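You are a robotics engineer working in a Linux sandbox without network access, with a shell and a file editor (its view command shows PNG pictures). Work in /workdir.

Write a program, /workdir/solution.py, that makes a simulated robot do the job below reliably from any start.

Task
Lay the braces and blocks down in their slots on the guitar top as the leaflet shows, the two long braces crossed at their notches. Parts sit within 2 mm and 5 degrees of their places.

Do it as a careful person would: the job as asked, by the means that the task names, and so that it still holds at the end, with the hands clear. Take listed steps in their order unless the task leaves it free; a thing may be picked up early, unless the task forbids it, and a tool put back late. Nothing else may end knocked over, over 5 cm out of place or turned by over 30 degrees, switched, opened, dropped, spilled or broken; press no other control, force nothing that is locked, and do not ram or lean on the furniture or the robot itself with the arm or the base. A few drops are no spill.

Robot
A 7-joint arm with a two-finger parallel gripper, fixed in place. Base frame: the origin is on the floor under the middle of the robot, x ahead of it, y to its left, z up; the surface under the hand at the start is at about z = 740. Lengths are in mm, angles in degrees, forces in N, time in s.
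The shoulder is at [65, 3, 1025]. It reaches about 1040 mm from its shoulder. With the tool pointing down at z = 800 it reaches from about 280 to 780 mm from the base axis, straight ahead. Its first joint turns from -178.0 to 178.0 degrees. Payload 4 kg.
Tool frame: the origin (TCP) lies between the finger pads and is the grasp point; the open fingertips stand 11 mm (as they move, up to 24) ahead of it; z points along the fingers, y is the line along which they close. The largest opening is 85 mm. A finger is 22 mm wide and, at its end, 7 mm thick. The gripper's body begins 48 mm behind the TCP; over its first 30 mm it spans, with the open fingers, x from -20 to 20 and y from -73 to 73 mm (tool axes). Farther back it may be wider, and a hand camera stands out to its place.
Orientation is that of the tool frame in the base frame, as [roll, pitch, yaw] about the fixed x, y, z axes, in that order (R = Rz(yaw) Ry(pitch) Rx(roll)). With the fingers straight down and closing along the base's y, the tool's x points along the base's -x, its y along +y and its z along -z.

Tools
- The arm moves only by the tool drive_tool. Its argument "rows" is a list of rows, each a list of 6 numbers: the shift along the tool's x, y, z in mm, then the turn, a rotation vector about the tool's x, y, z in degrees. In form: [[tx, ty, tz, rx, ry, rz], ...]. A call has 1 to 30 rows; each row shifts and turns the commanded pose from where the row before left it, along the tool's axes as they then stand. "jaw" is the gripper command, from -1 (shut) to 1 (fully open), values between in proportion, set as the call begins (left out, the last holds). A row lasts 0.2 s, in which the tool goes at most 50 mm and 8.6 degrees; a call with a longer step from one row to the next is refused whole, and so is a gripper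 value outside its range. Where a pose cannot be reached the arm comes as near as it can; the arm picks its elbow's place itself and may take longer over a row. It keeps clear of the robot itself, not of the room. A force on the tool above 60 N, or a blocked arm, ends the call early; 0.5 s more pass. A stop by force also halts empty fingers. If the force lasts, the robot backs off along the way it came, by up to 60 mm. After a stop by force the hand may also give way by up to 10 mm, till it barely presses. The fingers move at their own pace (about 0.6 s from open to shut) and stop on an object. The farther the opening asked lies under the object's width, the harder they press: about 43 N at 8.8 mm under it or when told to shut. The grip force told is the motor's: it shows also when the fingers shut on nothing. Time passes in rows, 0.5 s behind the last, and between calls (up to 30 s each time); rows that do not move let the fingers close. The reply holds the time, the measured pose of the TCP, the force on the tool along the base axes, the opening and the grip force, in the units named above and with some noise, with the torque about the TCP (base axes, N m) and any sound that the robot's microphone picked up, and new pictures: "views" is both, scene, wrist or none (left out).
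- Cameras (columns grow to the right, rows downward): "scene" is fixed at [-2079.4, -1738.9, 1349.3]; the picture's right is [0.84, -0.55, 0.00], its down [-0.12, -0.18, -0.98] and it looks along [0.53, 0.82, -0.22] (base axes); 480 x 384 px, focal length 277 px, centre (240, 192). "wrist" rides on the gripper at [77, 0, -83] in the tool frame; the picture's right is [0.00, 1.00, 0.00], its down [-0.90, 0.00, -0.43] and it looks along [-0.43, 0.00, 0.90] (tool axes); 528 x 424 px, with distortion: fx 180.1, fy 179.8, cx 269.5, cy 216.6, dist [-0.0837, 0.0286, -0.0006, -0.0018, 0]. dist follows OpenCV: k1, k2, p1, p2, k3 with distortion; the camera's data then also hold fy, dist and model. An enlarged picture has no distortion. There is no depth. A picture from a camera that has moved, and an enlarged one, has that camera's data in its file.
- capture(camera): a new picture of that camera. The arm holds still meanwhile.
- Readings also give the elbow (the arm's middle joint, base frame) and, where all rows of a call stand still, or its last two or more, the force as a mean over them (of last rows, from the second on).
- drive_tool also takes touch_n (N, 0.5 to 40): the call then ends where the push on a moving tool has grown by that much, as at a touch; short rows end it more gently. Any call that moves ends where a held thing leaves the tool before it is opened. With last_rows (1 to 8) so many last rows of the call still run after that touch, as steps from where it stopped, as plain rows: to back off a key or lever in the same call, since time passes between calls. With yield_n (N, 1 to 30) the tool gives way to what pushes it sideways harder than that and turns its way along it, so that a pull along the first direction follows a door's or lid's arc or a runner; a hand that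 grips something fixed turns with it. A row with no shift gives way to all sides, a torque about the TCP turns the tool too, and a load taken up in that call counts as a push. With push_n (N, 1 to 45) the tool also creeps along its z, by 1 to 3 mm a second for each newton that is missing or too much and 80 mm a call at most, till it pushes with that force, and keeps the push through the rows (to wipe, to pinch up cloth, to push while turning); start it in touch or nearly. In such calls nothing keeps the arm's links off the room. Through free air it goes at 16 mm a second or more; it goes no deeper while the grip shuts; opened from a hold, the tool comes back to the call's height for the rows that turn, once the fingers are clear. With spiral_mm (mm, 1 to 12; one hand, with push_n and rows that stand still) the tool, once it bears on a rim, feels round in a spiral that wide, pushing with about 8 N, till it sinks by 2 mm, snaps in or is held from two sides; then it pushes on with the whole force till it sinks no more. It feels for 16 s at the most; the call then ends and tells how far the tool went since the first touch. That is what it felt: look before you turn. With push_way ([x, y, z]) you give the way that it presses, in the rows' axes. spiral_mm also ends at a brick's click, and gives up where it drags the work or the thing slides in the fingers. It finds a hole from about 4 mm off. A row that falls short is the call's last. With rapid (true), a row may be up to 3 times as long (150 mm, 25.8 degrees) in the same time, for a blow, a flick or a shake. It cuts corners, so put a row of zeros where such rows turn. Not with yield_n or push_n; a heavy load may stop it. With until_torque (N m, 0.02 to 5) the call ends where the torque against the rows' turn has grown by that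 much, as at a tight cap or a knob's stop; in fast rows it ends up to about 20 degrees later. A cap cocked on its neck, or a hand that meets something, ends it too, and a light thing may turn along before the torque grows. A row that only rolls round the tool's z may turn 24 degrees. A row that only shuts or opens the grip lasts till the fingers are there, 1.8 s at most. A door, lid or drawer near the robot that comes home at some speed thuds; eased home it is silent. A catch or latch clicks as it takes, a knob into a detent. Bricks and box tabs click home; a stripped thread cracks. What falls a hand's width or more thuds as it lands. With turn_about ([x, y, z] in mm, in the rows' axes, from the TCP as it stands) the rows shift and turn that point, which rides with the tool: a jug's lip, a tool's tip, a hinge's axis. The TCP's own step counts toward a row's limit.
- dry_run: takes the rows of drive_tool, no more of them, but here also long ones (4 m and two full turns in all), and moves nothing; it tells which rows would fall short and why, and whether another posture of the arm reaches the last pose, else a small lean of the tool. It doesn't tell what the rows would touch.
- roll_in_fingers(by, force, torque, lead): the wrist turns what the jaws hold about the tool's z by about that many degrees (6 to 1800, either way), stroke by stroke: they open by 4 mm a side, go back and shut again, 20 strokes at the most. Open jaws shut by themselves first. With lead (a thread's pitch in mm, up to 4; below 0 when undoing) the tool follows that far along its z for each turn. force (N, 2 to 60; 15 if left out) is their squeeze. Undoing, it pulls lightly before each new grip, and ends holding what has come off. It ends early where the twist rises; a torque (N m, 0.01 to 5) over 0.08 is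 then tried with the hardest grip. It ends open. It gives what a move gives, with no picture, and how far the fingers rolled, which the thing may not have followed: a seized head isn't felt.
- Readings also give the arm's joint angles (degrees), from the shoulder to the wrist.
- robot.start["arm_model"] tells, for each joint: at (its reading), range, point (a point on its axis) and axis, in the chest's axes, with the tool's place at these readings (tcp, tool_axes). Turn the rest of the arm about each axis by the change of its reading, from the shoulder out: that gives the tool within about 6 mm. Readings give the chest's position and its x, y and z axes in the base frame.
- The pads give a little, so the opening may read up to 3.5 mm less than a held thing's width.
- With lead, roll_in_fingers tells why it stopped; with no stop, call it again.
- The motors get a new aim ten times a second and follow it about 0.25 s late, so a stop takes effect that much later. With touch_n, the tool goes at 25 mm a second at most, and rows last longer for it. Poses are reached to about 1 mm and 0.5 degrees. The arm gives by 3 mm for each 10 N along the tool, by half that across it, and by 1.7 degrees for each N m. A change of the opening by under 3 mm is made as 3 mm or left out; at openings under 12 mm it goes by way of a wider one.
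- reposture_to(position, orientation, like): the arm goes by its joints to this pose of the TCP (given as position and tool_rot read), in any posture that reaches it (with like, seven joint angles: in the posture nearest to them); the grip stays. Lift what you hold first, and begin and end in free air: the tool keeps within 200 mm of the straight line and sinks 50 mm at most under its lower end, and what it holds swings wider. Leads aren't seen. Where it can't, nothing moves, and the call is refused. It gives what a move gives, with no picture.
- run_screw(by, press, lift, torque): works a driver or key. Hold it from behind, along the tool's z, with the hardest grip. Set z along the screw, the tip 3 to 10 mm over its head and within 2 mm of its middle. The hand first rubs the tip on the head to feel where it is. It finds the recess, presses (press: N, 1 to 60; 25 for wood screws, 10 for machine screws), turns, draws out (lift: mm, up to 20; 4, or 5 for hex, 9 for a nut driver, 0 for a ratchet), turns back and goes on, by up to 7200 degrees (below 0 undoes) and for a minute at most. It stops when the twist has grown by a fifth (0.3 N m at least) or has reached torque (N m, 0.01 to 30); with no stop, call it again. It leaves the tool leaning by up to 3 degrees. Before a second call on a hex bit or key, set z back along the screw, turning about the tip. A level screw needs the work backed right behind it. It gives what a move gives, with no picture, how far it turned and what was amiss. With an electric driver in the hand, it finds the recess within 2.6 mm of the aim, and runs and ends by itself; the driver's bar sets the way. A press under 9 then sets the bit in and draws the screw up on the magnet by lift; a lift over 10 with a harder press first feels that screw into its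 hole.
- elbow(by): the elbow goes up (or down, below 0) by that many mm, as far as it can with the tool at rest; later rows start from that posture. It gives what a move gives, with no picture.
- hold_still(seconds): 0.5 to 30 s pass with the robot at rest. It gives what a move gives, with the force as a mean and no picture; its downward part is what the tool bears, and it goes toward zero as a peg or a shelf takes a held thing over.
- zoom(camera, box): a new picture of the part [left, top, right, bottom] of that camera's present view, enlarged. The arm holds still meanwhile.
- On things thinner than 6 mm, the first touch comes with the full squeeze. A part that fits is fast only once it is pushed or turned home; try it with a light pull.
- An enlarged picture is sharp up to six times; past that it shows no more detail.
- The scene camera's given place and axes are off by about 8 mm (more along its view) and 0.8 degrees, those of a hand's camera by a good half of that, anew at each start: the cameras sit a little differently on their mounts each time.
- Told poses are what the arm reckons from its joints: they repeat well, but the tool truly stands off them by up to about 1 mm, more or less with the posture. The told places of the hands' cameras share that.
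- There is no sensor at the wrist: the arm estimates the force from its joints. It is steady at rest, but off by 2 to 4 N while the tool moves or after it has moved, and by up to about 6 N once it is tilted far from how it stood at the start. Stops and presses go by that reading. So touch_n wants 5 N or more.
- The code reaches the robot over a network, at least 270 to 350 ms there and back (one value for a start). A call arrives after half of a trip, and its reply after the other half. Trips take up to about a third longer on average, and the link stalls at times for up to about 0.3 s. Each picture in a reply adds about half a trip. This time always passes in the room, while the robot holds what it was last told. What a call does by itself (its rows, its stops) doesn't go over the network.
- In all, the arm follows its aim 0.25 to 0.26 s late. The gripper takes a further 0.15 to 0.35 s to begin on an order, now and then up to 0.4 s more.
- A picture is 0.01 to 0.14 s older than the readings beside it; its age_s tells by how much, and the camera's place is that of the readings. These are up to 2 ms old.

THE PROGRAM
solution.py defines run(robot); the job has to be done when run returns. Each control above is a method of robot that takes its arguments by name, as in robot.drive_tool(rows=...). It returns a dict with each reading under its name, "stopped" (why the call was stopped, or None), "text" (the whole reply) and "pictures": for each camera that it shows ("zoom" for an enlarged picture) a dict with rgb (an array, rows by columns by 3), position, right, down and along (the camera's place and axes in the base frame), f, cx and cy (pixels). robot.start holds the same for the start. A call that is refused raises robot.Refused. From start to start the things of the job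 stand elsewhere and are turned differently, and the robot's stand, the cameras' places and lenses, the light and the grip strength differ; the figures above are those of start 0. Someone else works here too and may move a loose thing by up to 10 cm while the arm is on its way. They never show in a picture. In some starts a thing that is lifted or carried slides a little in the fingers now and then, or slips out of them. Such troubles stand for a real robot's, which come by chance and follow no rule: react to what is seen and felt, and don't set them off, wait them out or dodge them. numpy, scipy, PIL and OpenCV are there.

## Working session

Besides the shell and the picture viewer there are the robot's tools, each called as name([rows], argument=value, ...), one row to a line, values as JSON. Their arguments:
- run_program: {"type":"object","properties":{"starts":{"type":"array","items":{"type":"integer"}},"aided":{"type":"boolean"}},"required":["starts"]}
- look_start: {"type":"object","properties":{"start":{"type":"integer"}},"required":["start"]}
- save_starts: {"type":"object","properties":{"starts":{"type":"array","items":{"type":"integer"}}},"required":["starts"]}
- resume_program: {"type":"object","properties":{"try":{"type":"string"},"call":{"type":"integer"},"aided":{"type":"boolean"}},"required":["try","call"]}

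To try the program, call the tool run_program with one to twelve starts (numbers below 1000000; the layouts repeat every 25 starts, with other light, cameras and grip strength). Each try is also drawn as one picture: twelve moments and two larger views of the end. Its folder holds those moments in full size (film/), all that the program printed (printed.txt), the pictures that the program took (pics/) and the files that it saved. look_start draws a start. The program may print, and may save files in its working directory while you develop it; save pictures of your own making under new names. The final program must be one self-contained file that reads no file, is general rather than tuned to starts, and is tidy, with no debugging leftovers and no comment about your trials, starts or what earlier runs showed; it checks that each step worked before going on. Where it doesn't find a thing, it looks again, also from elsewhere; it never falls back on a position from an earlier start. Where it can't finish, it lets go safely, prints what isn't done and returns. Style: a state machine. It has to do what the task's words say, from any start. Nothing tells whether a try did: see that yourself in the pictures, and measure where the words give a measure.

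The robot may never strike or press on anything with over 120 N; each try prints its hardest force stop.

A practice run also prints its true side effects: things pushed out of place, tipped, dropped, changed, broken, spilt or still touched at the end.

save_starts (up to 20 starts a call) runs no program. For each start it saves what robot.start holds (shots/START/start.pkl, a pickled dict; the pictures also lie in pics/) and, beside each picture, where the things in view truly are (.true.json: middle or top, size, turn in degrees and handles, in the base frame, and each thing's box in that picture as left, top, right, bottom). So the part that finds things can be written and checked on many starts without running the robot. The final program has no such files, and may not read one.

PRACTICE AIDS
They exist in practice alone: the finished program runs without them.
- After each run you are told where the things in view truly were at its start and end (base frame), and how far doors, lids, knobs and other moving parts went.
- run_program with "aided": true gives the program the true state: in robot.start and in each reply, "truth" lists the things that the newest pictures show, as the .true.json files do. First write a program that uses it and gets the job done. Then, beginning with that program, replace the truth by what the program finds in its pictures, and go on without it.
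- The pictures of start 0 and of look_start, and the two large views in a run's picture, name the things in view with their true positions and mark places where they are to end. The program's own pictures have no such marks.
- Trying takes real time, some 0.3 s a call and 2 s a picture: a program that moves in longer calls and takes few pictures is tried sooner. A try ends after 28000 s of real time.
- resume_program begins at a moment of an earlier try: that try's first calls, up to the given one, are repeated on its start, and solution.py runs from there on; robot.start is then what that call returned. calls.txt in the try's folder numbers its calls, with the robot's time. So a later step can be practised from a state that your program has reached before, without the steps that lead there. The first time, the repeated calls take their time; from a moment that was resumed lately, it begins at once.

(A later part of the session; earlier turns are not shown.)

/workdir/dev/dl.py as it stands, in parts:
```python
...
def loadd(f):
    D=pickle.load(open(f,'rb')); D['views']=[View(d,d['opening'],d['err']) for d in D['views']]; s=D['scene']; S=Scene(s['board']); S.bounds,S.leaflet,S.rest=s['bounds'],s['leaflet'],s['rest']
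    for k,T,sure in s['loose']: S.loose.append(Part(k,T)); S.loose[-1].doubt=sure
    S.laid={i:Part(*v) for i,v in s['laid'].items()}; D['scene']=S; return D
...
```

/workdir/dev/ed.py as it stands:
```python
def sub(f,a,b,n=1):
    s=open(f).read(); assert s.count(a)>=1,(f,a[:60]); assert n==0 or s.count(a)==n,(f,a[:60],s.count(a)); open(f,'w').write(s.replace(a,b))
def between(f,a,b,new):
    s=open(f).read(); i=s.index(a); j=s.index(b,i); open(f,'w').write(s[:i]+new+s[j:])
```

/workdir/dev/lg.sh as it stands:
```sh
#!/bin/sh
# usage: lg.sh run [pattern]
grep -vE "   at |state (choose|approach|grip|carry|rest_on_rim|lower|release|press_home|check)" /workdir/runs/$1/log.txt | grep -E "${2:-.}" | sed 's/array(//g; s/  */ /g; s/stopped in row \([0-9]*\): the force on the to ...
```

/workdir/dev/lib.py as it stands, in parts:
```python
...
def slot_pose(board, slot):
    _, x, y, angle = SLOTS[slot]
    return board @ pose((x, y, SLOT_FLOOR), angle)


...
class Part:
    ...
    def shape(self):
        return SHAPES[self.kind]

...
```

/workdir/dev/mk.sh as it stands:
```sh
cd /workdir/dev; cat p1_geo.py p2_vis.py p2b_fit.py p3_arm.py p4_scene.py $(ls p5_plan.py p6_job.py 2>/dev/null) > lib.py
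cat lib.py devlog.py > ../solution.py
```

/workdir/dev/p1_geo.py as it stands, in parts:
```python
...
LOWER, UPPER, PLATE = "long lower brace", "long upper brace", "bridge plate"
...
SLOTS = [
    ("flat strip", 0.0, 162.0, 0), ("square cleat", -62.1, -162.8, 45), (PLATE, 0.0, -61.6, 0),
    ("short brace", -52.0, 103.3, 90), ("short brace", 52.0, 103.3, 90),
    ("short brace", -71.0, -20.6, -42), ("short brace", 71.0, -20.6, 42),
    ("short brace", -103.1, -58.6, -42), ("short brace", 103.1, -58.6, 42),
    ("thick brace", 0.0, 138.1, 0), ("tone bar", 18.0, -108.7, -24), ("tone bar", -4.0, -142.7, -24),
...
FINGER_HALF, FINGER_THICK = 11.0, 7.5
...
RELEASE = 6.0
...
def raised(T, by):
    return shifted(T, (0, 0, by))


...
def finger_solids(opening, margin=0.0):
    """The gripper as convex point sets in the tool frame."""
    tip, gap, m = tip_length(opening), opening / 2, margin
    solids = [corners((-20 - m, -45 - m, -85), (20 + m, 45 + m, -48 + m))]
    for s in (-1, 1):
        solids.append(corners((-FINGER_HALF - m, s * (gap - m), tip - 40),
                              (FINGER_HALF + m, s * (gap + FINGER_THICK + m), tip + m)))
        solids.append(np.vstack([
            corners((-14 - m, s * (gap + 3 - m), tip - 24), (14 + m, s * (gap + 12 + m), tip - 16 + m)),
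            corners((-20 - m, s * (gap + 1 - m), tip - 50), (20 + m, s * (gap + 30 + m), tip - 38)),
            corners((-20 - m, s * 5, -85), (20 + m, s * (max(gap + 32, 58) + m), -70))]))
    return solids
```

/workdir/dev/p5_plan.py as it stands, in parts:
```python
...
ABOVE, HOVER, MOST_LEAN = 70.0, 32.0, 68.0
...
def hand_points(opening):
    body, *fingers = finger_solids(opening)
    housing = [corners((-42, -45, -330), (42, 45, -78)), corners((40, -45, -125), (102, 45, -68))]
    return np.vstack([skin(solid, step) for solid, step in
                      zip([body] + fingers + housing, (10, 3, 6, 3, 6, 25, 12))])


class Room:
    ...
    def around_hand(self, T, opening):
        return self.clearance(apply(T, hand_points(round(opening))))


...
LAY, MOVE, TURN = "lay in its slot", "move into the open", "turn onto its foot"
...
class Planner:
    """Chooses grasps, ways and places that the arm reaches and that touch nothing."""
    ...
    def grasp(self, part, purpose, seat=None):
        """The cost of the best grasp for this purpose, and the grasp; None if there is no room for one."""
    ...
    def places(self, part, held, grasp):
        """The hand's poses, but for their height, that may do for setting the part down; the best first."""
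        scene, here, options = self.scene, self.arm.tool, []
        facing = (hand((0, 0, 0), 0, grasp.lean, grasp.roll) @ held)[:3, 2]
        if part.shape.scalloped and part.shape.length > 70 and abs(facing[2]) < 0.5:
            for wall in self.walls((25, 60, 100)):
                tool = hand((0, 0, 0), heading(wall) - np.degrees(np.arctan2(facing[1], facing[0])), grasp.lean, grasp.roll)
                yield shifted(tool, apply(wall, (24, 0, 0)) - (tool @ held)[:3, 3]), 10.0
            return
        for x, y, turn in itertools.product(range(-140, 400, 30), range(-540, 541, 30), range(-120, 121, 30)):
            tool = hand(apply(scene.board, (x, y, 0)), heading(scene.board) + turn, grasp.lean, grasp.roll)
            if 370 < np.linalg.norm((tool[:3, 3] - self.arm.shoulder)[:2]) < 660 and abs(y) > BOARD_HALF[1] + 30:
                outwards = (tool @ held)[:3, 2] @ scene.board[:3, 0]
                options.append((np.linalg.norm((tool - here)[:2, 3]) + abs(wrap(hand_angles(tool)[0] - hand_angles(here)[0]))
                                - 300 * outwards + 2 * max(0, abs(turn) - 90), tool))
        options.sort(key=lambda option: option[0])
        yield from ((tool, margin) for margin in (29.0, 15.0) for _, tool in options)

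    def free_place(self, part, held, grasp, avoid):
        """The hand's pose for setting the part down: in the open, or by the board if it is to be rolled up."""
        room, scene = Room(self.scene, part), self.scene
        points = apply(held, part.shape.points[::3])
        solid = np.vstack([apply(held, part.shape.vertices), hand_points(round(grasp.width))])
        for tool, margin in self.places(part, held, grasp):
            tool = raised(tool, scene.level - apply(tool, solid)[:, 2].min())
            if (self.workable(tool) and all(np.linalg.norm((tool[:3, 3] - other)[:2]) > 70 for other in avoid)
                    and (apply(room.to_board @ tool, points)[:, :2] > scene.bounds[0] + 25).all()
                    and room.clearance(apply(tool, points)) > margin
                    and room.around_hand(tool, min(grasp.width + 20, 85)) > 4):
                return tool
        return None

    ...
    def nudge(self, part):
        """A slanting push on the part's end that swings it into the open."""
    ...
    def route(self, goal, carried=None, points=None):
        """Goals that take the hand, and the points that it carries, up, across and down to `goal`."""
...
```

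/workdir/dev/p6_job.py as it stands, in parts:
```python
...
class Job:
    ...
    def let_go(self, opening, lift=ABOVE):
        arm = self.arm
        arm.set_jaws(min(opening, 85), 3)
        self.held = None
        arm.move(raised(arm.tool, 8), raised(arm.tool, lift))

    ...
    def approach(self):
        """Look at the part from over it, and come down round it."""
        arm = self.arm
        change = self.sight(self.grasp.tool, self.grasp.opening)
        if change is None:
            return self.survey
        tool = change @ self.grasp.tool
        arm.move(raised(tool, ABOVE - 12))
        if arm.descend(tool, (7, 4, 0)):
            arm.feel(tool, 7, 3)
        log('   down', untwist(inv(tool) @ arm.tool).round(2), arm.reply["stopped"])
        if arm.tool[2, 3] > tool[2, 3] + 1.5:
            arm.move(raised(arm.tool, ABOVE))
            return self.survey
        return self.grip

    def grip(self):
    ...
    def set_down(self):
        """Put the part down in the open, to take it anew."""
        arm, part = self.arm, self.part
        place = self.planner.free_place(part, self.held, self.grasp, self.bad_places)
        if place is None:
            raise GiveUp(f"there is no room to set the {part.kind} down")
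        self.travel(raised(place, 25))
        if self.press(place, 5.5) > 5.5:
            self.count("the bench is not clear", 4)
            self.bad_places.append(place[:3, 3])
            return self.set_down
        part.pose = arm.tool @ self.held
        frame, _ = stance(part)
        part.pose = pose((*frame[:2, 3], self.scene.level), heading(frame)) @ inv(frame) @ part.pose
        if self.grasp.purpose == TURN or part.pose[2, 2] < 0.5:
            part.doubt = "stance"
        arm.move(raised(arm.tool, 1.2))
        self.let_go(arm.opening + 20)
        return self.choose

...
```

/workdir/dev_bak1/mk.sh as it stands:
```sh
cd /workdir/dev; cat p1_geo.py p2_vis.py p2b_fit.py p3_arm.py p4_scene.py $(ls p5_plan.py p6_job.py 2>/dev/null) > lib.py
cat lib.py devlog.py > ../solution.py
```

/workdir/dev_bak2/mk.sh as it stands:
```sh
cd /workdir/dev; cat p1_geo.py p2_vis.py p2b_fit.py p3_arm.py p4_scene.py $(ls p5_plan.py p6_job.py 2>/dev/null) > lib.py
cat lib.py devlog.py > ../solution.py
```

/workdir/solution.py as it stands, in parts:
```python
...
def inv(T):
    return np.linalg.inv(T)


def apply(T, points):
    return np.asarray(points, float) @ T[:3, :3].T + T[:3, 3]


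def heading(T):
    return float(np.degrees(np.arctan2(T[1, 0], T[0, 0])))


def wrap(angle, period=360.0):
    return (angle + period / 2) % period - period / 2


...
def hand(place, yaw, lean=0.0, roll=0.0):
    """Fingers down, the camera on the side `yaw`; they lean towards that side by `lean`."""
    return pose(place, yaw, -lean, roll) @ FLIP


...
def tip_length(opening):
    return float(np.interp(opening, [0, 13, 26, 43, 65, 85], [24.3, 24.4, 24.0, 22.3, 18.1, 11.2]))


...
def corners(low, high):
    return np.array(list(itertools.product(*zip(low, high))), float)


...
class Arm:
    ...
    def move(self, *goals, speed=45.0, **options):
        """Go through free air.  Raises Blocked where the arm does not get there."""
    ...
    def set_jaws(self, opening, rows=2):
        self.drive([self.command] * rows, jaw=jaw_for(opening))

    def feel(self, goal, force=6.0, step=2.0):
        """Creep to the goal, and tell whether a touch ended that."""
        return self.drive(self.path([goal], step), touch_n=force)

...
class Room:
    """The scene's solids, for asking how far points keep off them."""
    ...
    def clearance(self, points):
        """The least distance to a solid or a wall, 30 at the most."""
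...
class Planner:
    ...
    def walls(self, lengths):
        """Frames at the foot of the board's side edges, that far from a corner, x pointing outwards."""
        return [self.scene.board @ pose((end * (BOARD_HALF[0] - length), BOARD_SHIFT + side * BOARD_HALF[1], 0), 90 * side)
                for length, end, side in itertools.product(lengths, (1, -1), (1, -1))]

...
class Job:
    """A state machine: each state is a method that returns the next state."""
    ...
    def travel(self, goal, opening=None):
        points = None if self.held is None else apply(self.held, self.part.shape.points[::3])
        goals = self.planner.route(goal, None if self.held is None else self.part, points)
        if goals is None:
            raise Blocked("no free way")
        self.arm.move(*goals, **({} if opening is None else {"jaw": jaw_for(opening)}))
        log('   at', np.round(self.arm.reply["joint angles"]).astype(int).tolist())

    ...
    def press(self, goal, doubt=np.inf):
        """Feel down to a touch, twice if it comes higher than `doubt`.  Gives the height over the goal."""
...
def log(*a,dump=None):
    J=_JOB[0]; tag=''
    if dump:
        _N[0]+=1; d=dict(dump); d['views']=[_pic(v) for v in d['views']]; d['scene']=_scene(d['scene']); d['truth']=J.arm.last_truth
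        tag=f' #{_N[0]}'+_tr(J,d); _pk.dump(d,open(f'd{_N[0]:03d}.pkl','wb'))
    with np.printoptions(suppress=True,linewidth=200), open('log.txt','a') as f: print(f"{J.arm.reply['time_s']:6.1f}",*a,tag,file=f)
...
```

run_program(starts=[2])

```text
start 2: the program ran to its end; ended at 347 s after 121 calls; force stops 0; side effects: none; picture: runs/020_start2/film.png
truly, at the start (base frame, mm): long lower brace middle [446.0, 199.0, 748.0], turned 3.0 degrees; long upper brace middle [461.0, -326.0, 748.0], turned -2.0 degrees; thick brace middle [514.0, 239.0, 749.0], turned -1.0 degrees; tone bar middle [358.0, -372.0, 747.0], turned -11.0 degrees; tone bar middle [569.0, -372.0, 747.0], turned 5.0 degrees; short brace middle [428.0, -434.0, 745.0], turned 10.0 degrees; short brace middle [481.0, 325.0, 745.0], turned 30.0 degrees; short brace middle [468.0, -374.0, 745.0], turned 37.0 degrees; short brace middle [391.0, 273.0, 745.0], turned -2.0 degrees; short brace middle [643.0, -409.0, 745.0], turned -22.0 degrees; short brace middle [655.0, 270.0, 745.0], turned -8.0 degrees; flat strip middle [773.0, 156.0, 744.0], turned 58.0 degrees; neck block middle [713.0, -503.0, 760.0], turned 72.0 degrees; tail block middle [480.0, -541.0, 760.0], turned -69.0 degrees; bridge plate middle [303.0, 282.0, 752.0], turned -5.0 degrees; square cleat middle [325.0, -438.0, 743.0], turned 131.0 degrees
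truly, at the end (base frame, mm): long lower brace middle [446.0, 199.0, 748.0], turned 3.0 degrees; long upper brace middle [461.0, -326.0, 748.0], turned -2.0 degrees; thick brace middle [514.0, 239.0, 749.0], turned -1.0 degrees; tone bar middle [358.0, -372.0, 747.0], turned -11.0 degrees; tone bar middle [569.0, -372.0, 747.0], turned 5.0 degrees; short brace middle [428.0, -434.0, 745.0], turned 10.0 degrees; short brace middle [481.0, 325.0, 745.0], turned 30.0 degrees; short brace middle [468.0, -374.0, 745.0], turned 37.0 degrees; short brace middle [391.0, 273.0, 745.0], turned -2.0 degrees; short brace middle [643.0, -409.0, 745.0], turned -22.0 degrees; short brace middle [655.0, 270.0, 745.0], turned -8.0 degrees; flat strip middle [773.0, 156.0, 744.0], turned 58.0 degrees; neck block middle [713.0, -503.0, 760.0], turned 72.0 degrees; tail block middle [480.0, -541.0, 760.0], turned -69.0 degrees; bridge plate middle [303.0, 282.0, 752.0], turned -5.0 degrees; square cleat middle [325.0, -438.0, 743.0], turned 131.0 degrees
Not finished: the arm was blocked again and again. Not laid: flat strip, square cleat, bridge plate, short brace, short brace, short brace, short brace, short brace, short brace, thick brace, tone bar, tone bar, long lower brace, long upper brace, tail block, neck block
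```

```bash
cd /workdir/dev; ./lg.sh 020_start2 "PROBE|wall|top|TROU"
```

```text
 53.7 top 0.40000000000009095 27.9 
 54.9 TROUBLE the arm fell short of a pose 
 76.3 top 0.6000000000001364 27.9 
 77.5 TROUBLE the arm fell short of a pose 
 99.0 top 0.7000000000000455 27.9 
 100.3 TROUBLE the arm fell short of a pose 
 122.4 top 0.6000000000001364 27.9 
 123.6 TROUBLE the arm fell short of a pose 
 145.3 top 0.20000000000004547 27.9 
 146.5 TROUBLE the arm fell short of a pose 
 168.5 top 0.40000000000009095 27.9 
 169.8 TROUBLE the arm fell short of a pose 
 192.1 top 0.8000000000000682 27.9 
 193.4 TROUBLE the arm fell short of a pose 
 215.0 top 0.5000000000001137 27.9 
 216.3 TROUBLE the arm fell short of a pose 
 238.9 top 0.5000000000001137 27.9 
 240.3 TROUBLE the arm fell short of a pose 
 263.0 top 0.6000000000001364 27.9 
 264.2 TROUBLE the arm fell short of a pose 
 286.5 top 0.5000000000001137 27.9 
 287.8 TROUBLE the arm fell short of a pose 
 311.9 top 0.40000000000009095 27.9 
 313.2 TROUBLE the arm fell short of a pose 
 336.8 top 0.6000000000001364 27.9 
 338.0 TROUBLE the arm fell short of a pose 
```

```bash
cd /workdir/dev; cat > hook_probe.py <<'EOF'

def _probe(self):
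    arm,S=self.arm,self.scene; room=Room(S)
    W=max([w for w in self.planner.walls((25,50,80,110,140)) if 420<np.hypot(*w[:2,3])<680],key=lambda w:min(room.clearance(apply(w,corners((30,-12,0),(55,12,20)))),Room(S).clearance(apply(w,[(40,0,5),(32,0,5),(48,0,5)]))))
    log('W',apply(inv(S.board),W[:3,3]))
    for yaw,op in ((-90,28),(-90,8),(0,8)):
        half=op/2+7.5 if yaw else 11
        yaw=min((yaw,yaw+180),key=lambda y:abs(wrap(heading(W)+y-heading(S.board))))
        def at(g,z): return W@hand((half+g,0,z+tip_length(op)),yaw)
        self.travel(at(8,60),op); arm.set_jaws(op,3)
        arm.move(at(-12,25)); h=self.press(at(-12,12)); h=self.press(at(-12,12)); log('top',h,arm.opening)
        arm.move(at(-12,18),at(6,18),at(6,9+h)); arm.feel(at(-6,9+h),9,1)
        g0=apply(inv(W),arm.tool[:3,3])[0]-half; log('wall',yaw,op,round(g0,2),arm.reply['force'])
        arm.move(at(g0+2,18))
        for g in (0.8,1.5,2.5,4,6,8) if half!=11 else (0.8,1.5,3):
            arm.move(at(g0+g,16)); arm.feel(at(g0+g,-6),8,2); p=apply(inv(W),arm.tool[:3,3])
            log('PROBE',g,'gap',round(p[0]-half-g0,2),'depth',round(12+h-(p[2]-tip_length(op)),2),arm.reply['force'])
            arm.move(at(g0+g,16))
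        arm.move(at(8,60))
def _ch(self):
    try: _probe(self)
    except Exception as e: log('TROUBLE',e)
Job.choose=_ch
EOF
sh mk.sh; cat hook_probe.py >> ../solution.py
```

```text
(no output)
```

run_program(starts=[5], aided=true)

```text
start 5: the program ran to its end; ended at 200 s after 105 calls; force stops 0; side effects: none; picture: runs/021_start5/film.png
truly, at the start (base frame, mm): long lower brace middle [295.0, 556.0, 748.0], turned -144.0 degrees; long upper brace middle [615.0, 86.0, 748.0], turned 39.0 degrees; thick brace middle [231.0, 563.0, 749.0], turned 47.0 degrees; tone bar middle [681.0, -71.0, 747.0], turned 155.0 degrees; tone bar middle [857.0, 253.0, 747.0], turned 92.0 degrees; short brace middle [476.0, 23.0, 745.0], turned 60.0 degrees; short brace middle [671.0, 219.0, 745.0], turned 35.0 degrees; neck block middle [856.0, 27.0, 760.0], turned -19.0 degrees; tail block middle [781.0, 17.0, 760.0], turned 133.0 degrees; square cleat middle [682.0, 17.0, 743.0], turned 27.0 degrees; bracing leaflet middle [637.0, 501.0, 873.0], turned -41.0 degrees
truly, at the end (base frame, mm): long lower brace middle [295.0, 556.0, 748.0], turned -144.0 degrees; long upper brace middle [615.0, 86.0, 748.0], turned 39.0 degrees; thick brace middle [231.0, 563.0, 749.0], turned 47.0 degrees; short brace middle [476.0, 23.0, 745.0], turned 60.0 degrees; short brace middle [96.0, 553.0, 745.0], turned 17.0 degrees; short brace middle [671.0, 219.0, 745.0], turned 35.0 degrees; short brace middle [170.0, 560.0, 745.0], turned 57.0 degrees; short brace middle [228.0, 685.0, 745.0], turned 14.0 degrees; flat strip middle [149.0, 669.0, 744.0], turned -131.0 degrees; neck block middle [856.0, 27.0, 760.0], turned -19.0 degrees; tail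 block middle [781.0, 17.0, 760.0], turned 133.0 degrees; bridge plate middle [58.0, 448.0, 752.0], turned 56.0 degrees; plate rest middle [58.0, 448.0, 745.0], turned 56.0 degrees
```

```bash
cd /workdir/dev; ./lg.sh 021_start5 "PROBE|wall|top|TROU|W"
```

```text
 65.0 W [-112. 227.5 0. ] 
 89.5 top 0.14609943132552417 28.5 
 94.6 wall -90 28 -5.4 [-3.3, 2.1, -1.7] 
 98.8 PROBE 0.8 gap 0.99 depth -0.3 [0.4, 0.0, 2.1] 
 102.7 PROBE 1.5 gap 0.99 depth 0.0 [-0.7, 0.5, 1.5] 
 106.8 PROBE 2.5 gap 2.62 depth -0.1 [0.0, -0.5, 2.0] 
 111.1 PROBE 4 gap 3.61 depth -0.1 [0.3, 0.0, 2.3] 
 116.0 PROBE 6 gap 6.44 depth 5.7 [0.7, -0.6, 1.4] 
 120.8 PROBE 8 gap 8.56 depth 5.8 [0.3, -0.9, 1.4] 
 132.3 top 0.18456096978695768 8.8 
 137.4 wall -90 8 -5.73 [-2.9, 2.3, -1.8] 
 141.5 PROBE 0.8 gap 0.57 depth 0.0 [0.7, -0.8, 2.5] 
 145.6 PROBE 1.5 gap 2.05 depth -0.1 [0.2, -1.4, 2.8] 
 149.9 PROBE 2.5 gap 2.76 depth 0.0 [0.1, 0.2, 1.6] 
 154.2 PROBE 4 gap 4.1 depth -0.1 [-0.5, -1.5, 1.2] 
 159.1 PROBE 6 gap 6.86 depth 5.5 [-0.5, 0.1, 1.2] 
 163.8 PROBE 8 gap 7.78 depth 5.6 [0.1, -0.3, 0.9] 
 177.0 top 0.38456096978700316 8.8 
 181.9 wall 0 8 0.93 [-1.1, 0.4, 1.5] 
 187.5 PROBE 0.8 gap 0.85 depth 12.0 [1.3, -1.3, -0.1] 
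 192.6 PROBE 1.5 gap 1.27 depth 12.2 [1.2, 0.7, 2.2] 
 198.2 PROBE 3 gap 2.62 depth 12.0 [-0.3, -1.7, 1.4] 
```

```bash
cd /workdir/dev; python3 - <<'EOF'
from ed import *
f='hook_probe.py'
sub(f,"((-90,28),(-90,8),(0,8))","((-90,8),(-90,22))")
between(f,"        arm.move(at(-12,18),at(6,18)","        for g in","        g0=0\n")
sub(f,"(0.8,1.5,2.5,4,6,8) if half!=11 else (0.8,1.5,3)","(0.5,2,4,5,6,7,8,10,12,15) if op==8 else (1,4,6,8,10)")
EOF
sh mk.sh; cat hook_probe.py >> ../solution.py
```

```text
(no output)
```

run_program(starts=[5], aided=true)

```text
start 5: the program ran to its end; ended at 179 s after 90 calls; force stops 0; side effects: none; picture: runs/022_start5/film.png
truly, at the start (base frame, mm): long lower brace middle [295.0, 556.0, 748.0], turned -144.0 degrees; long upper brace middle [615.0, 86.0, 748.0], turned 39.0 degrees; thick brace middle [231.0, 563.0, 749.0], turned 47.0 degrees; tone bar middle [681.0, -71.0, 747.0], turned 155.0 degrees; tone bar middle [857.0, 253.0, 747.0], turned 92.0 degrees; short brace middle [476.0, 23.0, 745.0], turned 60.0 degrees; short brace middle [671.0, 219.0, 745.0], turned 35.0 degrees; neck block middle [856.0, 27.0, 760.0], turned -19.0 degrees; tail block middle [781.0, 17.0, 760.0], turned 133.0 degrees; square cleat middle [682.0, 17.0, 743.0], turned 27.0 degrees; bracing leaflet middle [637.0, 501.0, 873.0], turned -41.0 degrees
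truly, at the end (base frame, mm): long lower brace middle [295.0, 556.0, 748.0], turned -144.0 degrees; long upper brace middle [615.0, 86.0, 748.0], turned 39.0 degrees; thick brace middle [231.0, 563.0, 749.0], turned 47.0 degrees; short brace middle [476.0, 23.0, 745.0], turned 60.0 degrees; short brace middle [96.0, 553.0, 745.0], turned 17.0 degrees; short brace middle [170.0, 560.0, 745.0], turned 57.0 degrees; short brace middle [228.0, 685.0, 745.0], turned 14.0 degrees; flat strip middle [149.0, 669.0, 744.0], turned -131.0 degrees; neck block middle [856.0, 27.0, 760.0], turned -19.0 degrees; tail block middle [781.0, 17.0, 760.0], turned 133.0 degrees; bridge plate middle [58.0, 448.0, 752.0], turned 56.0 degrees; plate rest middle [58.0, 448.0, 745.0], turned 56.0 degrees
```

```bash
cd /workdir/dev; ./lg.sh 022_start5 "PROBE|wall|top|TROU|W"
```

```text
 64.7 W [-112. 227.5 0. ] 
 89.0 top 0.2499777732941766 8.0 
 93.0 PROBE 0.5 gap 0.63 depth 5.6 [0.6, -0.5, 2.6] 
 97.8 PROBE 2 gap 3.03 depth 5.6 [-0.2, 0.5, 1.0] 
 102.7 PROBE 4 gap 4.09 depth 5.8 [-0.1, -0.8, 2.1] 
 108.2 PROBE 5 gap 6.78 depth 11.7 [-1.4, 1.1, 1.3] 
 113.7 PROBE 6 gap 6.71 depth 11.8 [-2.1, 2.4, 1.8] 
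 119.2 PROBE 7 gap 7.13 depth 11.8 [0.6, -0.6, 0.8] 
 124.9 PROBE 8 gap 8.48 depth 11.7 [0.2, -1.1, 1.5] 
 130.5 PROBE 10 gap 10.03 depth 11.9 [1.0, -1.0, 0.8] 
 135.5 PROBE 12 gap 12.08 depth 11.8 [-0.3, -0.7, 2.0] 
 141.0 PROBE 15 gap 15.48 depth 11.7 [0.2, -2.1, 1.8] 
 152.4 top 0.4884393117556556 22.0 
 156.1 PROBE 1 gap 0.98 depth 5.7 [-1.1, 0.4, 1.9] 
 160.9 PROBE 4 gap 4.73 depth 6.3 [0.5, -0.5, 1.5] 
 166.3 PROBE 6 gap 7.21 depth 12.0 [0.0, 0.2, 1.6] 
 171.5 PROBE 8 gap 7.49 depth 12.0 [0.3, -0.1, 1.7] 
 176.9 PROBE 10 gap 10.03 depth 12.0 [0.2, 0.0, 1.6] 
```

```bash
cd /workdir/dev; cat > e5.py <<'EOF'
from ed import *
f='p1_geo.py'
sub(f,'''        solids.append(np.vstack([
            corners((-14 - m, s * (gap + 3 - m), tip - 24), (14 + m, s * (gap + 12 + m), tip - 16 + m)),''','''        solids.append(corners((-FINGER_HALF - m, s * (gap + 3), tip - 20), (FINGER_HALF + m, s * (gap + 14.3), tip - 5.5)))
        solids.append(np.vstack([
            corners((-14 - m, s * (gap + 3 - m), tip - 24), (14 + m, s * (gap + 14.3 + m), tip - 16 + m)),''')
f='p5_plan.py'
sub(f,"(10, 3, 6, 3, 6, 25, 12)","(10, 3, 4, 6, 3, 4, 6, 25, 12)")
sub(f,'''                    and room.around_hand(tool, min(grasp.width + 20, 85)) > 4):''','''                    and room.around_hand(tool, min(grasp.width + RELEASE, 85)) > margin / 8
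                    and self.route(raised(tool, 25), part, points) is not None):''')
sub(f,"apply(wall, (24, 0, 0)) - (tool @ held)[:3, 3]), 10.0","apply(wall, (26, 0, 0)) - (tool @ held)[:3, 3]), 15.0")
f='p6_job.py'
sub(f,"self.let_go(arm.opening + 20)\n        return self.choose","self.let_go(arm.opening + RELEASE + 2)\n        return self.choose")
sub(f,'''        if arm.tool[2, 3] > tool[2, 3] + 1.5:
            arm.move(raised(arm.tool, ABOVE))
            return self.survey
        return self.grip
''','''        if arm.tool[2, 3] < tool[2, 3] + 1.5:
            return self.grip
        points = apply(inv(arm.tool) @ self.part.pose, self.part.shape.points)
        deep_enough = points[np.abs(points[:, 0]) < FINGER_HALF, 2].min(initial=99) < tip_length(self.grasp.width) - 4
        arm.move(raised(arm.tool, 0.8 if deep_enough else ABOVE))
        return self.grip if deep_enough else self.survey
''')
EOF
python3 e5.py; sh mk.sh; cat > t38.py <<'EOF'
from dl import *
import sys,time
class A(Arm):
    def __init__(s): s.shoulder=np.array([65,3,1025.]); s.opening=85
for f in sys.argv[1:]:
    D=loadd(f'../runs/{f}/d001.pkl'); S=D['scene']; a=A(); a.tool=D['views'][-1].tool; P=Planner(a,S); out=[]; t=time.time()
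    L=[p for p in S.loose if p.kind==LOWER]; L[1].kind=UPPER
    for slot,(kind,*_) in enumerate(SLOTS):
        seat=slot_pose(S.board,slot); parts=[p for p in S.loose if p.kind==kind]
        for purpose in (LAY,MOVE):
            c,g,p=min([(*P.grasp(p,purpose,seat),p) for p in parts],key=lambda o:o[0])
            if g: break
        out.append(('' if purpose==LAY else 'M')+f'{c:.0f}' if g else 'N'+('ok' if P.nudge(p) else 'NO'))
        S.loose.remove(p); p.pose=seat; S.laid[slot]=p
    print(f,' '.join(out),round(time.time()-t))
EOF
python3 t38.py 015_start1 015_start2 015_start3 015_start7 015_start8 015_start10 016_start0 019_start5
```

```text
015_start1 0 0 3 1 1 0 0 0 1 2 0 M45 1 0 0 2 12
015_start2 1 0 3 1 1 0 0 0 1 2 0 0 2 2 0 M6 2
015_start3 1 0 3 0 1 0 1 1 8 2 0 1 2 0 0 4 8
015_start7 M8 0 3 0 0 0 0 0 2 2 0 0 1 2 0 4 3
015_start8 M13 0 3 0 1 1 2 2 0 2 0 1 1 0 0 1 3
015_start10 M5 0 3 0 0 0 0 0 1 3 0 1 1 0 0 0 2
016_start0 1 0 3 0 1 0 0 0 1 2 0 0 1 2 0 4 1
019_start5 0 0 3 1 1 0 0 0 1 2 0 M17 3 2 1 4 2
```

run_program(starts=[1,3,6,7,8,12,13,14], aided=true)

```text
start 1: the program ran to its end; ended at 682 s after 365 calls; force stops 0; side effects: none; picture: runs/023_start1/film.png
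truly, at the start (base frame, mm): long lower brace middle [417.0, 249.0, 748.0], turned 5.0 degrees; long upper brace middle [426.0, -274.0, 748.0], turned 2.0 degrees; tone bar middle [471.0, -330.0, 747.0], turned -174.0 degrees; tone bar middle [400.0, -245.0, 747.0], turned -1.0 degrees; short brace middle [305.0, -361.0, 745.0], turned -22.0 degrees; short brace middle [581.0, -335.0, 745.0], turned 7.0 degrees; short brace middle [576.0, 297.0, 745.0], turned -17.0 degrees; short brace middle [652.0, -298.0, 745.0], turned 26.0 degrees; neck block middle [719.0, -399.0, 760.0], turned 155.0 degrees; tail block middle [393.0, -523.0, 760.0], turned -79.0 degrees; square cleat middle [521.0, -432.0, 743.0], turned 43.0 degrees; bracing leaflet middle [762.0, -45.0, 873.0], turned -84.0 degrees
truly, at the end (base frame, mm): long lower brace middle [417.0, 249.0, 748.0], turned 5.0 degrees; long upper brace middle [426.0, -274.0, 748.0], turned 2.0 degrees; thick brace middle [523.0, 414.0, 749.0], turned 180.0 degrees; tone bar middle [471.0, -330.0, 747.0], turned -174.0 degrees; tone bar middle [400.0, -245.0, 747.0], turned -1.0 degrees; short brace middle [305.0, -361.0, 745.0], turned -22.0 degrees; short brace middle [484.0, 297.0, 745.0], turned -28.0 degrees; short brace middle [581.0, -335.0, 745.0], turned 7.0 degrees; short brace middle [576.0, 297.0, 745.0], turned -17.0 degrees; short brace middle [652.0, -298.0, 745.0], turned 26.0 degrees; short brace middle [527.0, 359.0, 745.0], turned -3.0 degrees; flat strip middle [453.0, 144.0, 759.0], turned 0.0 degrees; neck block middle [719.0, -399.0, 760.0], turned 155.0 degrees; tail block middle [393.0, -523.0, 760.0], turned -79.0 degrees; bridge plate middle [453.0, -80.0, 757.0], turned 0.0 degrees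; square cleat middle [391.0, -181.0, 758.0], turned 45.0 degrees
Not finished: the bridge plate would not go into slot 3. Not laid: bridge plate, short brace, short brace, short brace, short brace, short brace, short brace, thick brace, tone bar, tone bar, long lower brace, long upper brace, tail block, neck block

start 3: the program ran to its end; ended at 166 s after 89 calls; force stops 0; side effects: none; picture: runs/023_start3/film.png
truly, at the start (base frame, mm): long lower brace middle [161.0, 498.0, 748.0], turned 43.0 degrees; long upper brace middle [576.0, 153.0, 748.0], turned 48.0 degrees; thick brace middle [174.0, 584.0, 749.0], turned 39.0 degrees; tone bar middle [575.0, -36.0, 747.0], turned 14.0 degrees; tone bar middle [739.0, 10.0, 747.0], turned -90.0 degrees; short brace middle [532.0, 11.0, 745.0], turned 59.0 degrees; short brace middle [633.0, 113.0, 745.0], turned 60.0 degrees; short brace middle [677.0, 175.0, 745.0], turned 32.0 degrees; neck block middle [818.0, 256.0, 760.0], turned 171.0 degrees; tail block middle [676.0, 96.0, 760.0], turned 48.0 degrees; square cleat middle [262.0, 174.0, 743.0], turned 46.0 degrees
truly, at the end (base frame, mm): long lower brace middle [161.0, 498.0, 748.0], turned 43.0 degrees; long upper brace middle [576.0, 153.0, 748.0], turned 48.0 degrees; thick brace middle [174.0, 584.0, 749.0], turned 39.0 degrees; short brace middle [52.0, 549.0, 745.0], turned 50.0 degrees; flat strip middle [-77.0, 666.0, 744.0], turned -3.0 degrees; neck block middle [818.0, 256.0, 760.0], turned 171.0 degrees; tail block middle [676.0, 96.0, 760.0], turned 48.0 degrees; bridge plate middle [40.0, 481.0, 752.0], turned 44.0 degrees; square cleat middle [262.0, 174.0, 743.0], turned 46.0 degrees
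Not finished: the arm was blocked again and again. Not laid: flat strip, square cleat, bridge plate, short brace, short brace, short brace, short brace, short brace, short brace, thick brace, tone bar, tone bar, long lower brace, long upper brace, tail block, neck block

start 6: the program ran to its end; ended at 557 s after 277 calls; force stops 0; side effects: none; picture: runs/023_start6/film.png
truly, at the start (base frame, mm): long lower brace middle [138.0, 628.0, 748.0], turned 47.0 degrees; long upper brace middle [463.0, 226.0, 748.0], turned 47.0 degrees; thick brace middle [119.0, 683.0, 749.0], turned 50.0 degrees; tone bar middle [422.0, 127.0, 747.0], turned 50.0 degrees; tone bar middle [645.0, 341.0, 747.0], turned 122.0 degrees; short brace middle [575.0, 136.0, 745.0], turned 50.0 degrees; short brace middle [524.0, 236.0, 745.0], turned 55.0 degrees; short brace middle [639.0, 263.0, 745.0], turned 10.0 degrees; neck block middle [700.0, 137.0, 760.0], turned -165.0 degrees; tail block middle [585.0, 50.0, 760.0], turned 87.0 degrees; square cleat middle [513.0, 36.0, 743.0], turned -142.0 degrees
truly, at the end (base frame, mm): long lower brace middle [138.0, 628.0, 748.0], turned 47.0 degrees; long upper brace middle [463.0, 226.0, 748.0], turned 47.0 degrees; thick brace middle [119.0, 683.0, 749.0], turned 50.0 degrees; tone bar middle [422.0, 127.0, 747.0], turned 50.0 degrees; tone bar middle [645.0, 341.0, 747.0], turned 122.0 degrees; short brace middle [575.0, 136.0, 745.0], turned 50.0 degrees; short brace middle [8.0, 669.0, 745.0], turned 41.0 degrees; short brace middle [524.0, 236.0, 745.0], turned 55.0 degrees; short brace middle [84.0, 703.0, 745.0], turned 36.0 degrees; short brace middle [639.0, 263.0, 745.0], turned 10.0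 degrees; short brace middle [96.0, 771.0, 745.0], turned 16.0 degrees; flat strip middle [183.0, 528.0, 759.0], turned 45.0 degrees; neck block middle [700.0, 137.0, 760.0], turned -165.0 degrees; tail block middle [585.0, 50.0, 760.0], turned 87.0 degrees; bridge plate middle [342.0, 370.0, 757.0], turned 46.0 degrees; square cleat middle [369.0, 254.0, 758.0], turned 180.0 degrees
Not finished: the bridge plate would not go into slot 3. Not laid: bridge plate, short brace, short brace, short brace, short brace, short brace, short brace, thick brace, tone bar, tone bar, long lower brace, long upper brace, tail block, neck block

start 7: the program ran to its end; ended at 500 s after 243 calls; force stops 0; side effects: none; picture: runs/023_start7/film.png
truly, at the start (base frame, mm): long lower brace middle [152.0, 503.0, 748.0], turned 49.0 degrees; long upper brace middle [578.0, 125.0, 748.0], turned 39.0 degrees; thick brace middle [187.0, 602.0, 749.0], turned 45.0 degrees; tone bar middle [416.0, 32.0, 747.0], turned 137.0 degrees; tone bar middle [624.0, 46.0, 747.0], turned 45.0 degrees; short brace middle [507.0, 123.0, 745.0], turned 38.0 degrees; short brace middle [43.0, 557.0, 745.0], turned 80.0 degrees; short brace middle [136.0, 616.0, 745.0], turned 38.0 degrees; short brace middle [706.0, 271.0, 745.0], turned 32.0 degrees; short brace middle [83.0, 639.0, 745.0], turned 25.0 degrees; flat strip middle [303.0, 735.0, 744.0], turned 153.0 degrees; neck block middle [840.0, 168.0, 760.0], turned -159.0 degrees; tail block middle [735.0, 148.0, 760.0], turned -147.0 degrees; bridge plate middle [37.0, 472.0, 752.0], turned 37.0 degrees; plate rest middle [37.0, 472.0, 745.0], turned 37.0 degrees
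truly, at the end (base frame, mm): long lower brace middle [152.0, 503.0, 748.0], turned 49.0 degrees; long upper brace middle [578.0, 125.0, 748.0], turned 39.0 degrees; thick brace middle [187.0, 602.0, 749.0], turned 45.0 degrees; tone bar middle [416.0, 32.0, 747.0], turned 137.0 degrees; tone bar middle [624.0, 46.0, 747.0], turned 45.0 degrees; short brace middle [507.0, 123.0, 745.0], turned 38.0 degrees; short brace middle [43.0, 557.0, 745.0], turned 80.0 degrees; short brace middle [551.0, 174.0, 745.0], turned 42.0 degrees; short brace middle [136.0, 616.0, 745.0], turned 38.0 degrees; short brace middle [706.0, 271.0, 745.0], turned 32.0 degrees; short brace middle [83.0, 639.0, 745.0], turned 25.0 degrees; flat strip middle [253.0, 457.0, 759.0], turned 45.0 degrees; neck block middle [840.0, 168.0, 760.0], turned -159.0 degrees; tail block middle [735.0, 148.0, 760.0], turned -147.0 degrees; bridge plate middle [412.0, 299.0, 757.0], turned 45.0 degrees; square cleat middle [440.0, 184.0, 758.0], turned -90.0 degrees
Not finished: the bridge plate would not go into slot 3. Not laid: bridge plate, short brace, short brace, short brace, short brace, short brace, short brace, thick brace, tone bar, tone bar, long lower brace, long upper brace, tail block, neck block

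start 8: the program ran to its end; ended at 766 s after 396 calls; force stops 0; side effects: none; picture: runs/023_start8/film.png
truly, at the start (base frame, mm): long lower brace middle [152.0, 644.0, 748.0], turned 49.0 degrees; long upper brace middle [514.0, 265.0, 748.0], turned 39.0 degrees; thick brace middle [168.0, 719.0, 749.0], turned 47.0 degrees; tone bar middle [309.0, 195.0, 747.0], turned 130.0 degrees; tone bar middle [583.0, 266.0, 747.0], turned 52.0 degrees; short brace middle [72.0, 623.0, 745.0], turned 27.0 degrees; short brace middle [63.0, 726.0, 745.0], turned 40.0 degrees; short brace middle [682.0, 277.0, 745.0], turned 50.0 degrees; short brace middle [138.0, 777.0, 745.0], turned 72.0 degrees; flat strip middle [258.0, 805.0, 744.0], turned 140.0 degrees; neck block middle [677.0, 350.0, 760.0], turned -46.0 degrees; tail block middle [564.0, 65.0, 760.0], turned -8.0 degrees; bridge plate middle [-13.0, 619.0, 752.0], turned 35.0 degrees; square cleat middle [655.0, 231.0, 743.0], turned 126.0 degrees; plate rest middle [-13.0, 619.0, 745.0], turned 35.0 degrees; bracing leaflet middle [515.0, 759.0, 873.0], turned -43.0 degrees
truly, at the end (base frame, mm): long lower brace middle [152.0, 644.0, 748.0], turned 49.0 degrees; long upper brace middle [514.0, 265.0, 748.0], turned 39.0 degrees; thick brace middle [168.0, 719.0, 749.0], turned 47.0 degrees; tone bar middle [309.0, 195.0, 747.0], turned 130.0 degrees; tone bar middle [583.0, 266.0, 747.0], turned 52.0 degrees; short brace middle [614.0, 195.0, 745.0], turned 41.0 degrees; short brace middle [72.0, 623.0, 745.0], turned 27.0 degrees; short brace middle [589.0, 214.0, 745.0], turned 58.0 degrees; short brace middle [63.0, 726.0, 745.0], turned 40.0 degrees; short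 brace middle [682.0, 277.0, 745.0], turned 50.0 degrees; short brace middle [138.0, 777.0, 745.0], turned 72.0 degrees; flat strip middle [218.0, 564.0, 759.0], turned 45.0 degrees; neck block middle [677.0, 350.0, 760.0], turned -46.0 degrees; tail block middle [564.0, 65.0, 760.0], turned -8.0 degrees; bridge plate middle [376.0, 405.0, 757.0], turned 45.0 degrees; square cleat middle [404.0, 290.0, 758.0], turned 90.0 degrees
Not finished: the bridge plate would not go into slot 3. Not laid: bridge plate, short brace, short brace, short brace, short brace, short brace, short brace, thick brace, tone bar, tone bar, long lower brace, long upper brace, tail block, neck block

start 12: the program ran to its end; ended at 483 s after 243 calls; force stops 0; side effects: none; picture: runs/023_start12/film.png
truly, at the start (base frame, mm): long lower brace middle [140.0, 636.0, 748.0], turned 47.0 degrees; long upper brace middle [512.0, 195.0, 748.0], turned 48.0 degrees; thick brace middle [107.0, 672.0, 749.0], turned 47.0 degrees; tone bar middle [744.0, 210.0, 747.0], turned 172.0 degrees; tone bar middle [652.0, 384.0, 747.0], turned 111.0 degrees; short brace middle [444.0, 51.0, 745.0], turned 43.0 degrees; short brace middle [22.0, 675.0, 745.0], turned 63.0 degrees; short brace middle [76.0, 710.0, 745.0], turned 41.0 degrees; short brace middle [591.0, 213.0, 745.0], turned 62.0 degrees; short brace middle [152.0, 798.0, 745.0], turned 53.0 degrees; flat strip middle [60.0, 804.0, 744.0], turned -171.0 degrees; neck block middle [621.0, 100.0, 760.0], turned -119.0 degrees; tail block middle [626.0, 188.0, 760.0], turned -123.0 degrees; bridge plate middle [-51.0, 551.0, 752.0], turned 52.0 degrees; square cleat middle [487.0, -8.0, 743.0], turned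 -89.0 degrees; plate rest middle [-51.0, 551.0, 745.0], turned 52.0 degrees
truly, at the end (base frame, mm): long lower brace middle [140.0, 636.0, 748.0], turned 47.0 degrees; long upper brace middle [512.0, 195.0, 748.0], turned 48.0 degrees; thick brace middle [107.0, 672.0, 749.0], turned 47.0 degrees; tone bar middle [744.0, 210.0, 747.0], turned 172.0 degrees; tone bar middle [652.0, 384.0, 747.0], turned 111.0 degrees; short brace middle [444.0, 51.0, 745.0], turned 43.0 degrees; short brace middle [22.0, 675.0, 745.0], turned 63.0 degrees; short brace middle [440.0, 205.0, 745.0], turned 49.0 degrees; short brace middle [76.0, 710.0, 745.0], turned 41.0 degrees; short brace middle [591.0, 213.0, 745.0], turned 62.0 degrees; short brace middle [152.0, 798.0, 745.0], turned 53.0 degrees; flat strip middle [183.0, 529.0, 759.0], turned -135.0 degrees; neck block middle [621.0, 100.0, 760.0], turned -119.0 degrees; tail block middle [626.0, 188.0, 760.0], turned -123.0 degrees; bridge plate middle [341.0, 370.0, 757.0], turned 45.0 degrees; square cleat middle [369.0, 255.0, 758.0], turned -90.0 degrees
Not finished: the bridge plate would not go into slot 3. Not laid: bridge plate, short brace, short brace, short brace, short brace, short brace, short brace, thick brace, tone bar, tone bar, long lower brace, long upper brace, tail block, neck block

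start 13: the program ran to its end; ended at 482 s after 231 calls; force stops 0; side effects: none; picture: runs/023_start13/film.png
truly, at the start (base frame, mm): long lower brace middle [203.0, 544.0, 748.0], turned 44.0 degrees; long upper brace middle [625.0, 236.0, 748.0], turned 49.0 degrees; thick brace middle [239.0, 653.0, 749.0], turned 37.0 degrees; tone bar middle [538.0, 66.0, 747.0], turned 49.0 degrees; tone bar middle [816.0, 353.0, 747.0], turned -93.0 degrees; short brace middle [654.0, 89.0, 745.0], turned 55.0 degrees; short brace middle [607.0, 149.0, 745.0], turned 49.0 degrees; short brace middle [174.0, 657.0, 745.0], turned 47.0 degrees; short brace middle [708.0, 249.0, 745.0], turned 15.0 degrees; short brace middle [356.0, 754.0, 745.0], turned 66.0 degrees; neck block middle [735.0, 14.0, 760.0], turned 36.0 degrees; tail block middle [762.0, 104.0, 760.0], turned 88.0 degrees; square cleat middle [490.0, 105.0, 743.0], turned -139.0 degrees; bracing leaflet middle [640.0, 628.0, 873.0], turned -53.0 degrees
truly, at the end (base frame, mm): long lower brace middle [203.0, 544.0, 748.0], turned 44.0 degrees; long upper brace middle [625.0, 236.0, 748.0], turned 49.0 degrees; thick brace middle [239.0, 653.0, 749.0], turned 37.0 degrees; tone bar middle [538.0, 66.0, 747.0], turned 49.0 degrees; tone bar middle [816.0, 353.0, 747.0], turned -93.0 degrees; short brace middle [654.0, 89.0, 745.0], turned 55.0 degrees; short brace middle [125.0, 576.0, 745.0], turned 21.0 degrees; short brace middle [607.0, 149.0, 745.0], turned 49.0 degrees; short brace middle [174.0, 657.0, 745.0], turned 47.0 degrees; short brace middle [708.0, 249.0, 745.0], turned 15.0 degrees; flat strip middle [289.0, 493.0, 759.0], turned 45.0 degrees; neck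 block middle [735.0, 14.0, 760.0], turned 36.0 degrees; tail block middle [762.0, 104.0, 760.0], turned 88.0 degrees; bridge plate middle [448.0, 335.0, 757.0], turned 45.0 degrees; square cleat middle [475.0, 220.0, 758.0], turned -90.0 degrees
Not finished: the bridge plate would not go into slot 3. Not laid: bridge plate, short brace, short brace, short brace, short brace, short brace, short brace, thick brace, tone bar, tone bar, long lower brace, long upper brace, tail block, neck block

start 14: the program ran to its end; ended at 471 s after 231 calls; force stops 0; side effects: none; picture: runs/023_start14/film.png
truly, at the start (base frame, mm): long lower brace middle [451.0, 360.0, 748.0], turned 0.0 degrees; long upper brace middle [470.0, -195.0, 748.0], turned -2.0 degrees; thick brace middle [502.0, 389.0, 749.0], turned 0.0 degrees; tone bar middle [355.0, -392.0, 747.0], turned 65.0 degrees; tone bar middle [607.0, -416.0, 747.0], turned 16.0 degrees; short brace middle [389.0, -242.0, 745.0], turned 32.0 degrees; short brace middle [489.0, -250.0, 745.0], turned 11.0 degrees; short brace middle [554.0, -241.0, 745.0], turned 1.0 degrees; neck block middle [566.0, -307.0, 760.0], turned 9.0 degrees; tail block middle [490.0, -306.0, 760.0], turned 3.0 degrees; square cleat middle [423.0, -309.0, 743.0], turned -82.0 degrees; bracing leaflet middle [768.0, -17.0, 873.0], turned -93.0 degrees
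truly, at the end (base frame, mm): long lower brace middle [451.0, 360.0, 748.0], turned 0.0 degrees; long upper brace middle [470.0, -195.0, 748.0], turned -2.0 degrees; thick brace middle [502.0, 389.0, 749.0], turned 0.0 degrees; tone bar middle [355.0, -392.0, 747.0], turned 65.0 degrees; tone bar middle [607.0, -416.0, 747.0], turned 16.0 degrees; short brace middle [389.0, -242.0, 745.0], turned 32.0 degrees; short brace middle [478.0, 472.0, 745.0], turned -30.0 degrees; short brace middle [489.0, -250.0, 745.0], turned 11.0 degrees; short brace middle [445.0, 435.0, 745.0], turned 3.0 degrees; short brace middle [554.0, -241.0, 745.0], turned 1.0 degrees; short brace middle [547.0, 462.0, 745.0], turned 1.0 degrees; flat strip middle [453.0, 244.0, 759.0], turned 0.0 degrees; neck block middle [566.0, -307.0, 760.0], turned 9.0 degrees; tail block middle [490.0, -306.0, 760.0], turned 3.0 degrees; bridge plate middle [453.0, 20.0, 757.0], turned 0.0 degrees; square cleat middle [391.0, -81.0, 758.0], turned -135.0 degrees
Not finished: the bridge plate would not go into slot 3. Not laid: bridge plate, short brace, short brace, short brace, short brace, short brace, short brace, thick brace, tone bar, tone bar, long lower brace, long upper brace, tail block, neck block
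```

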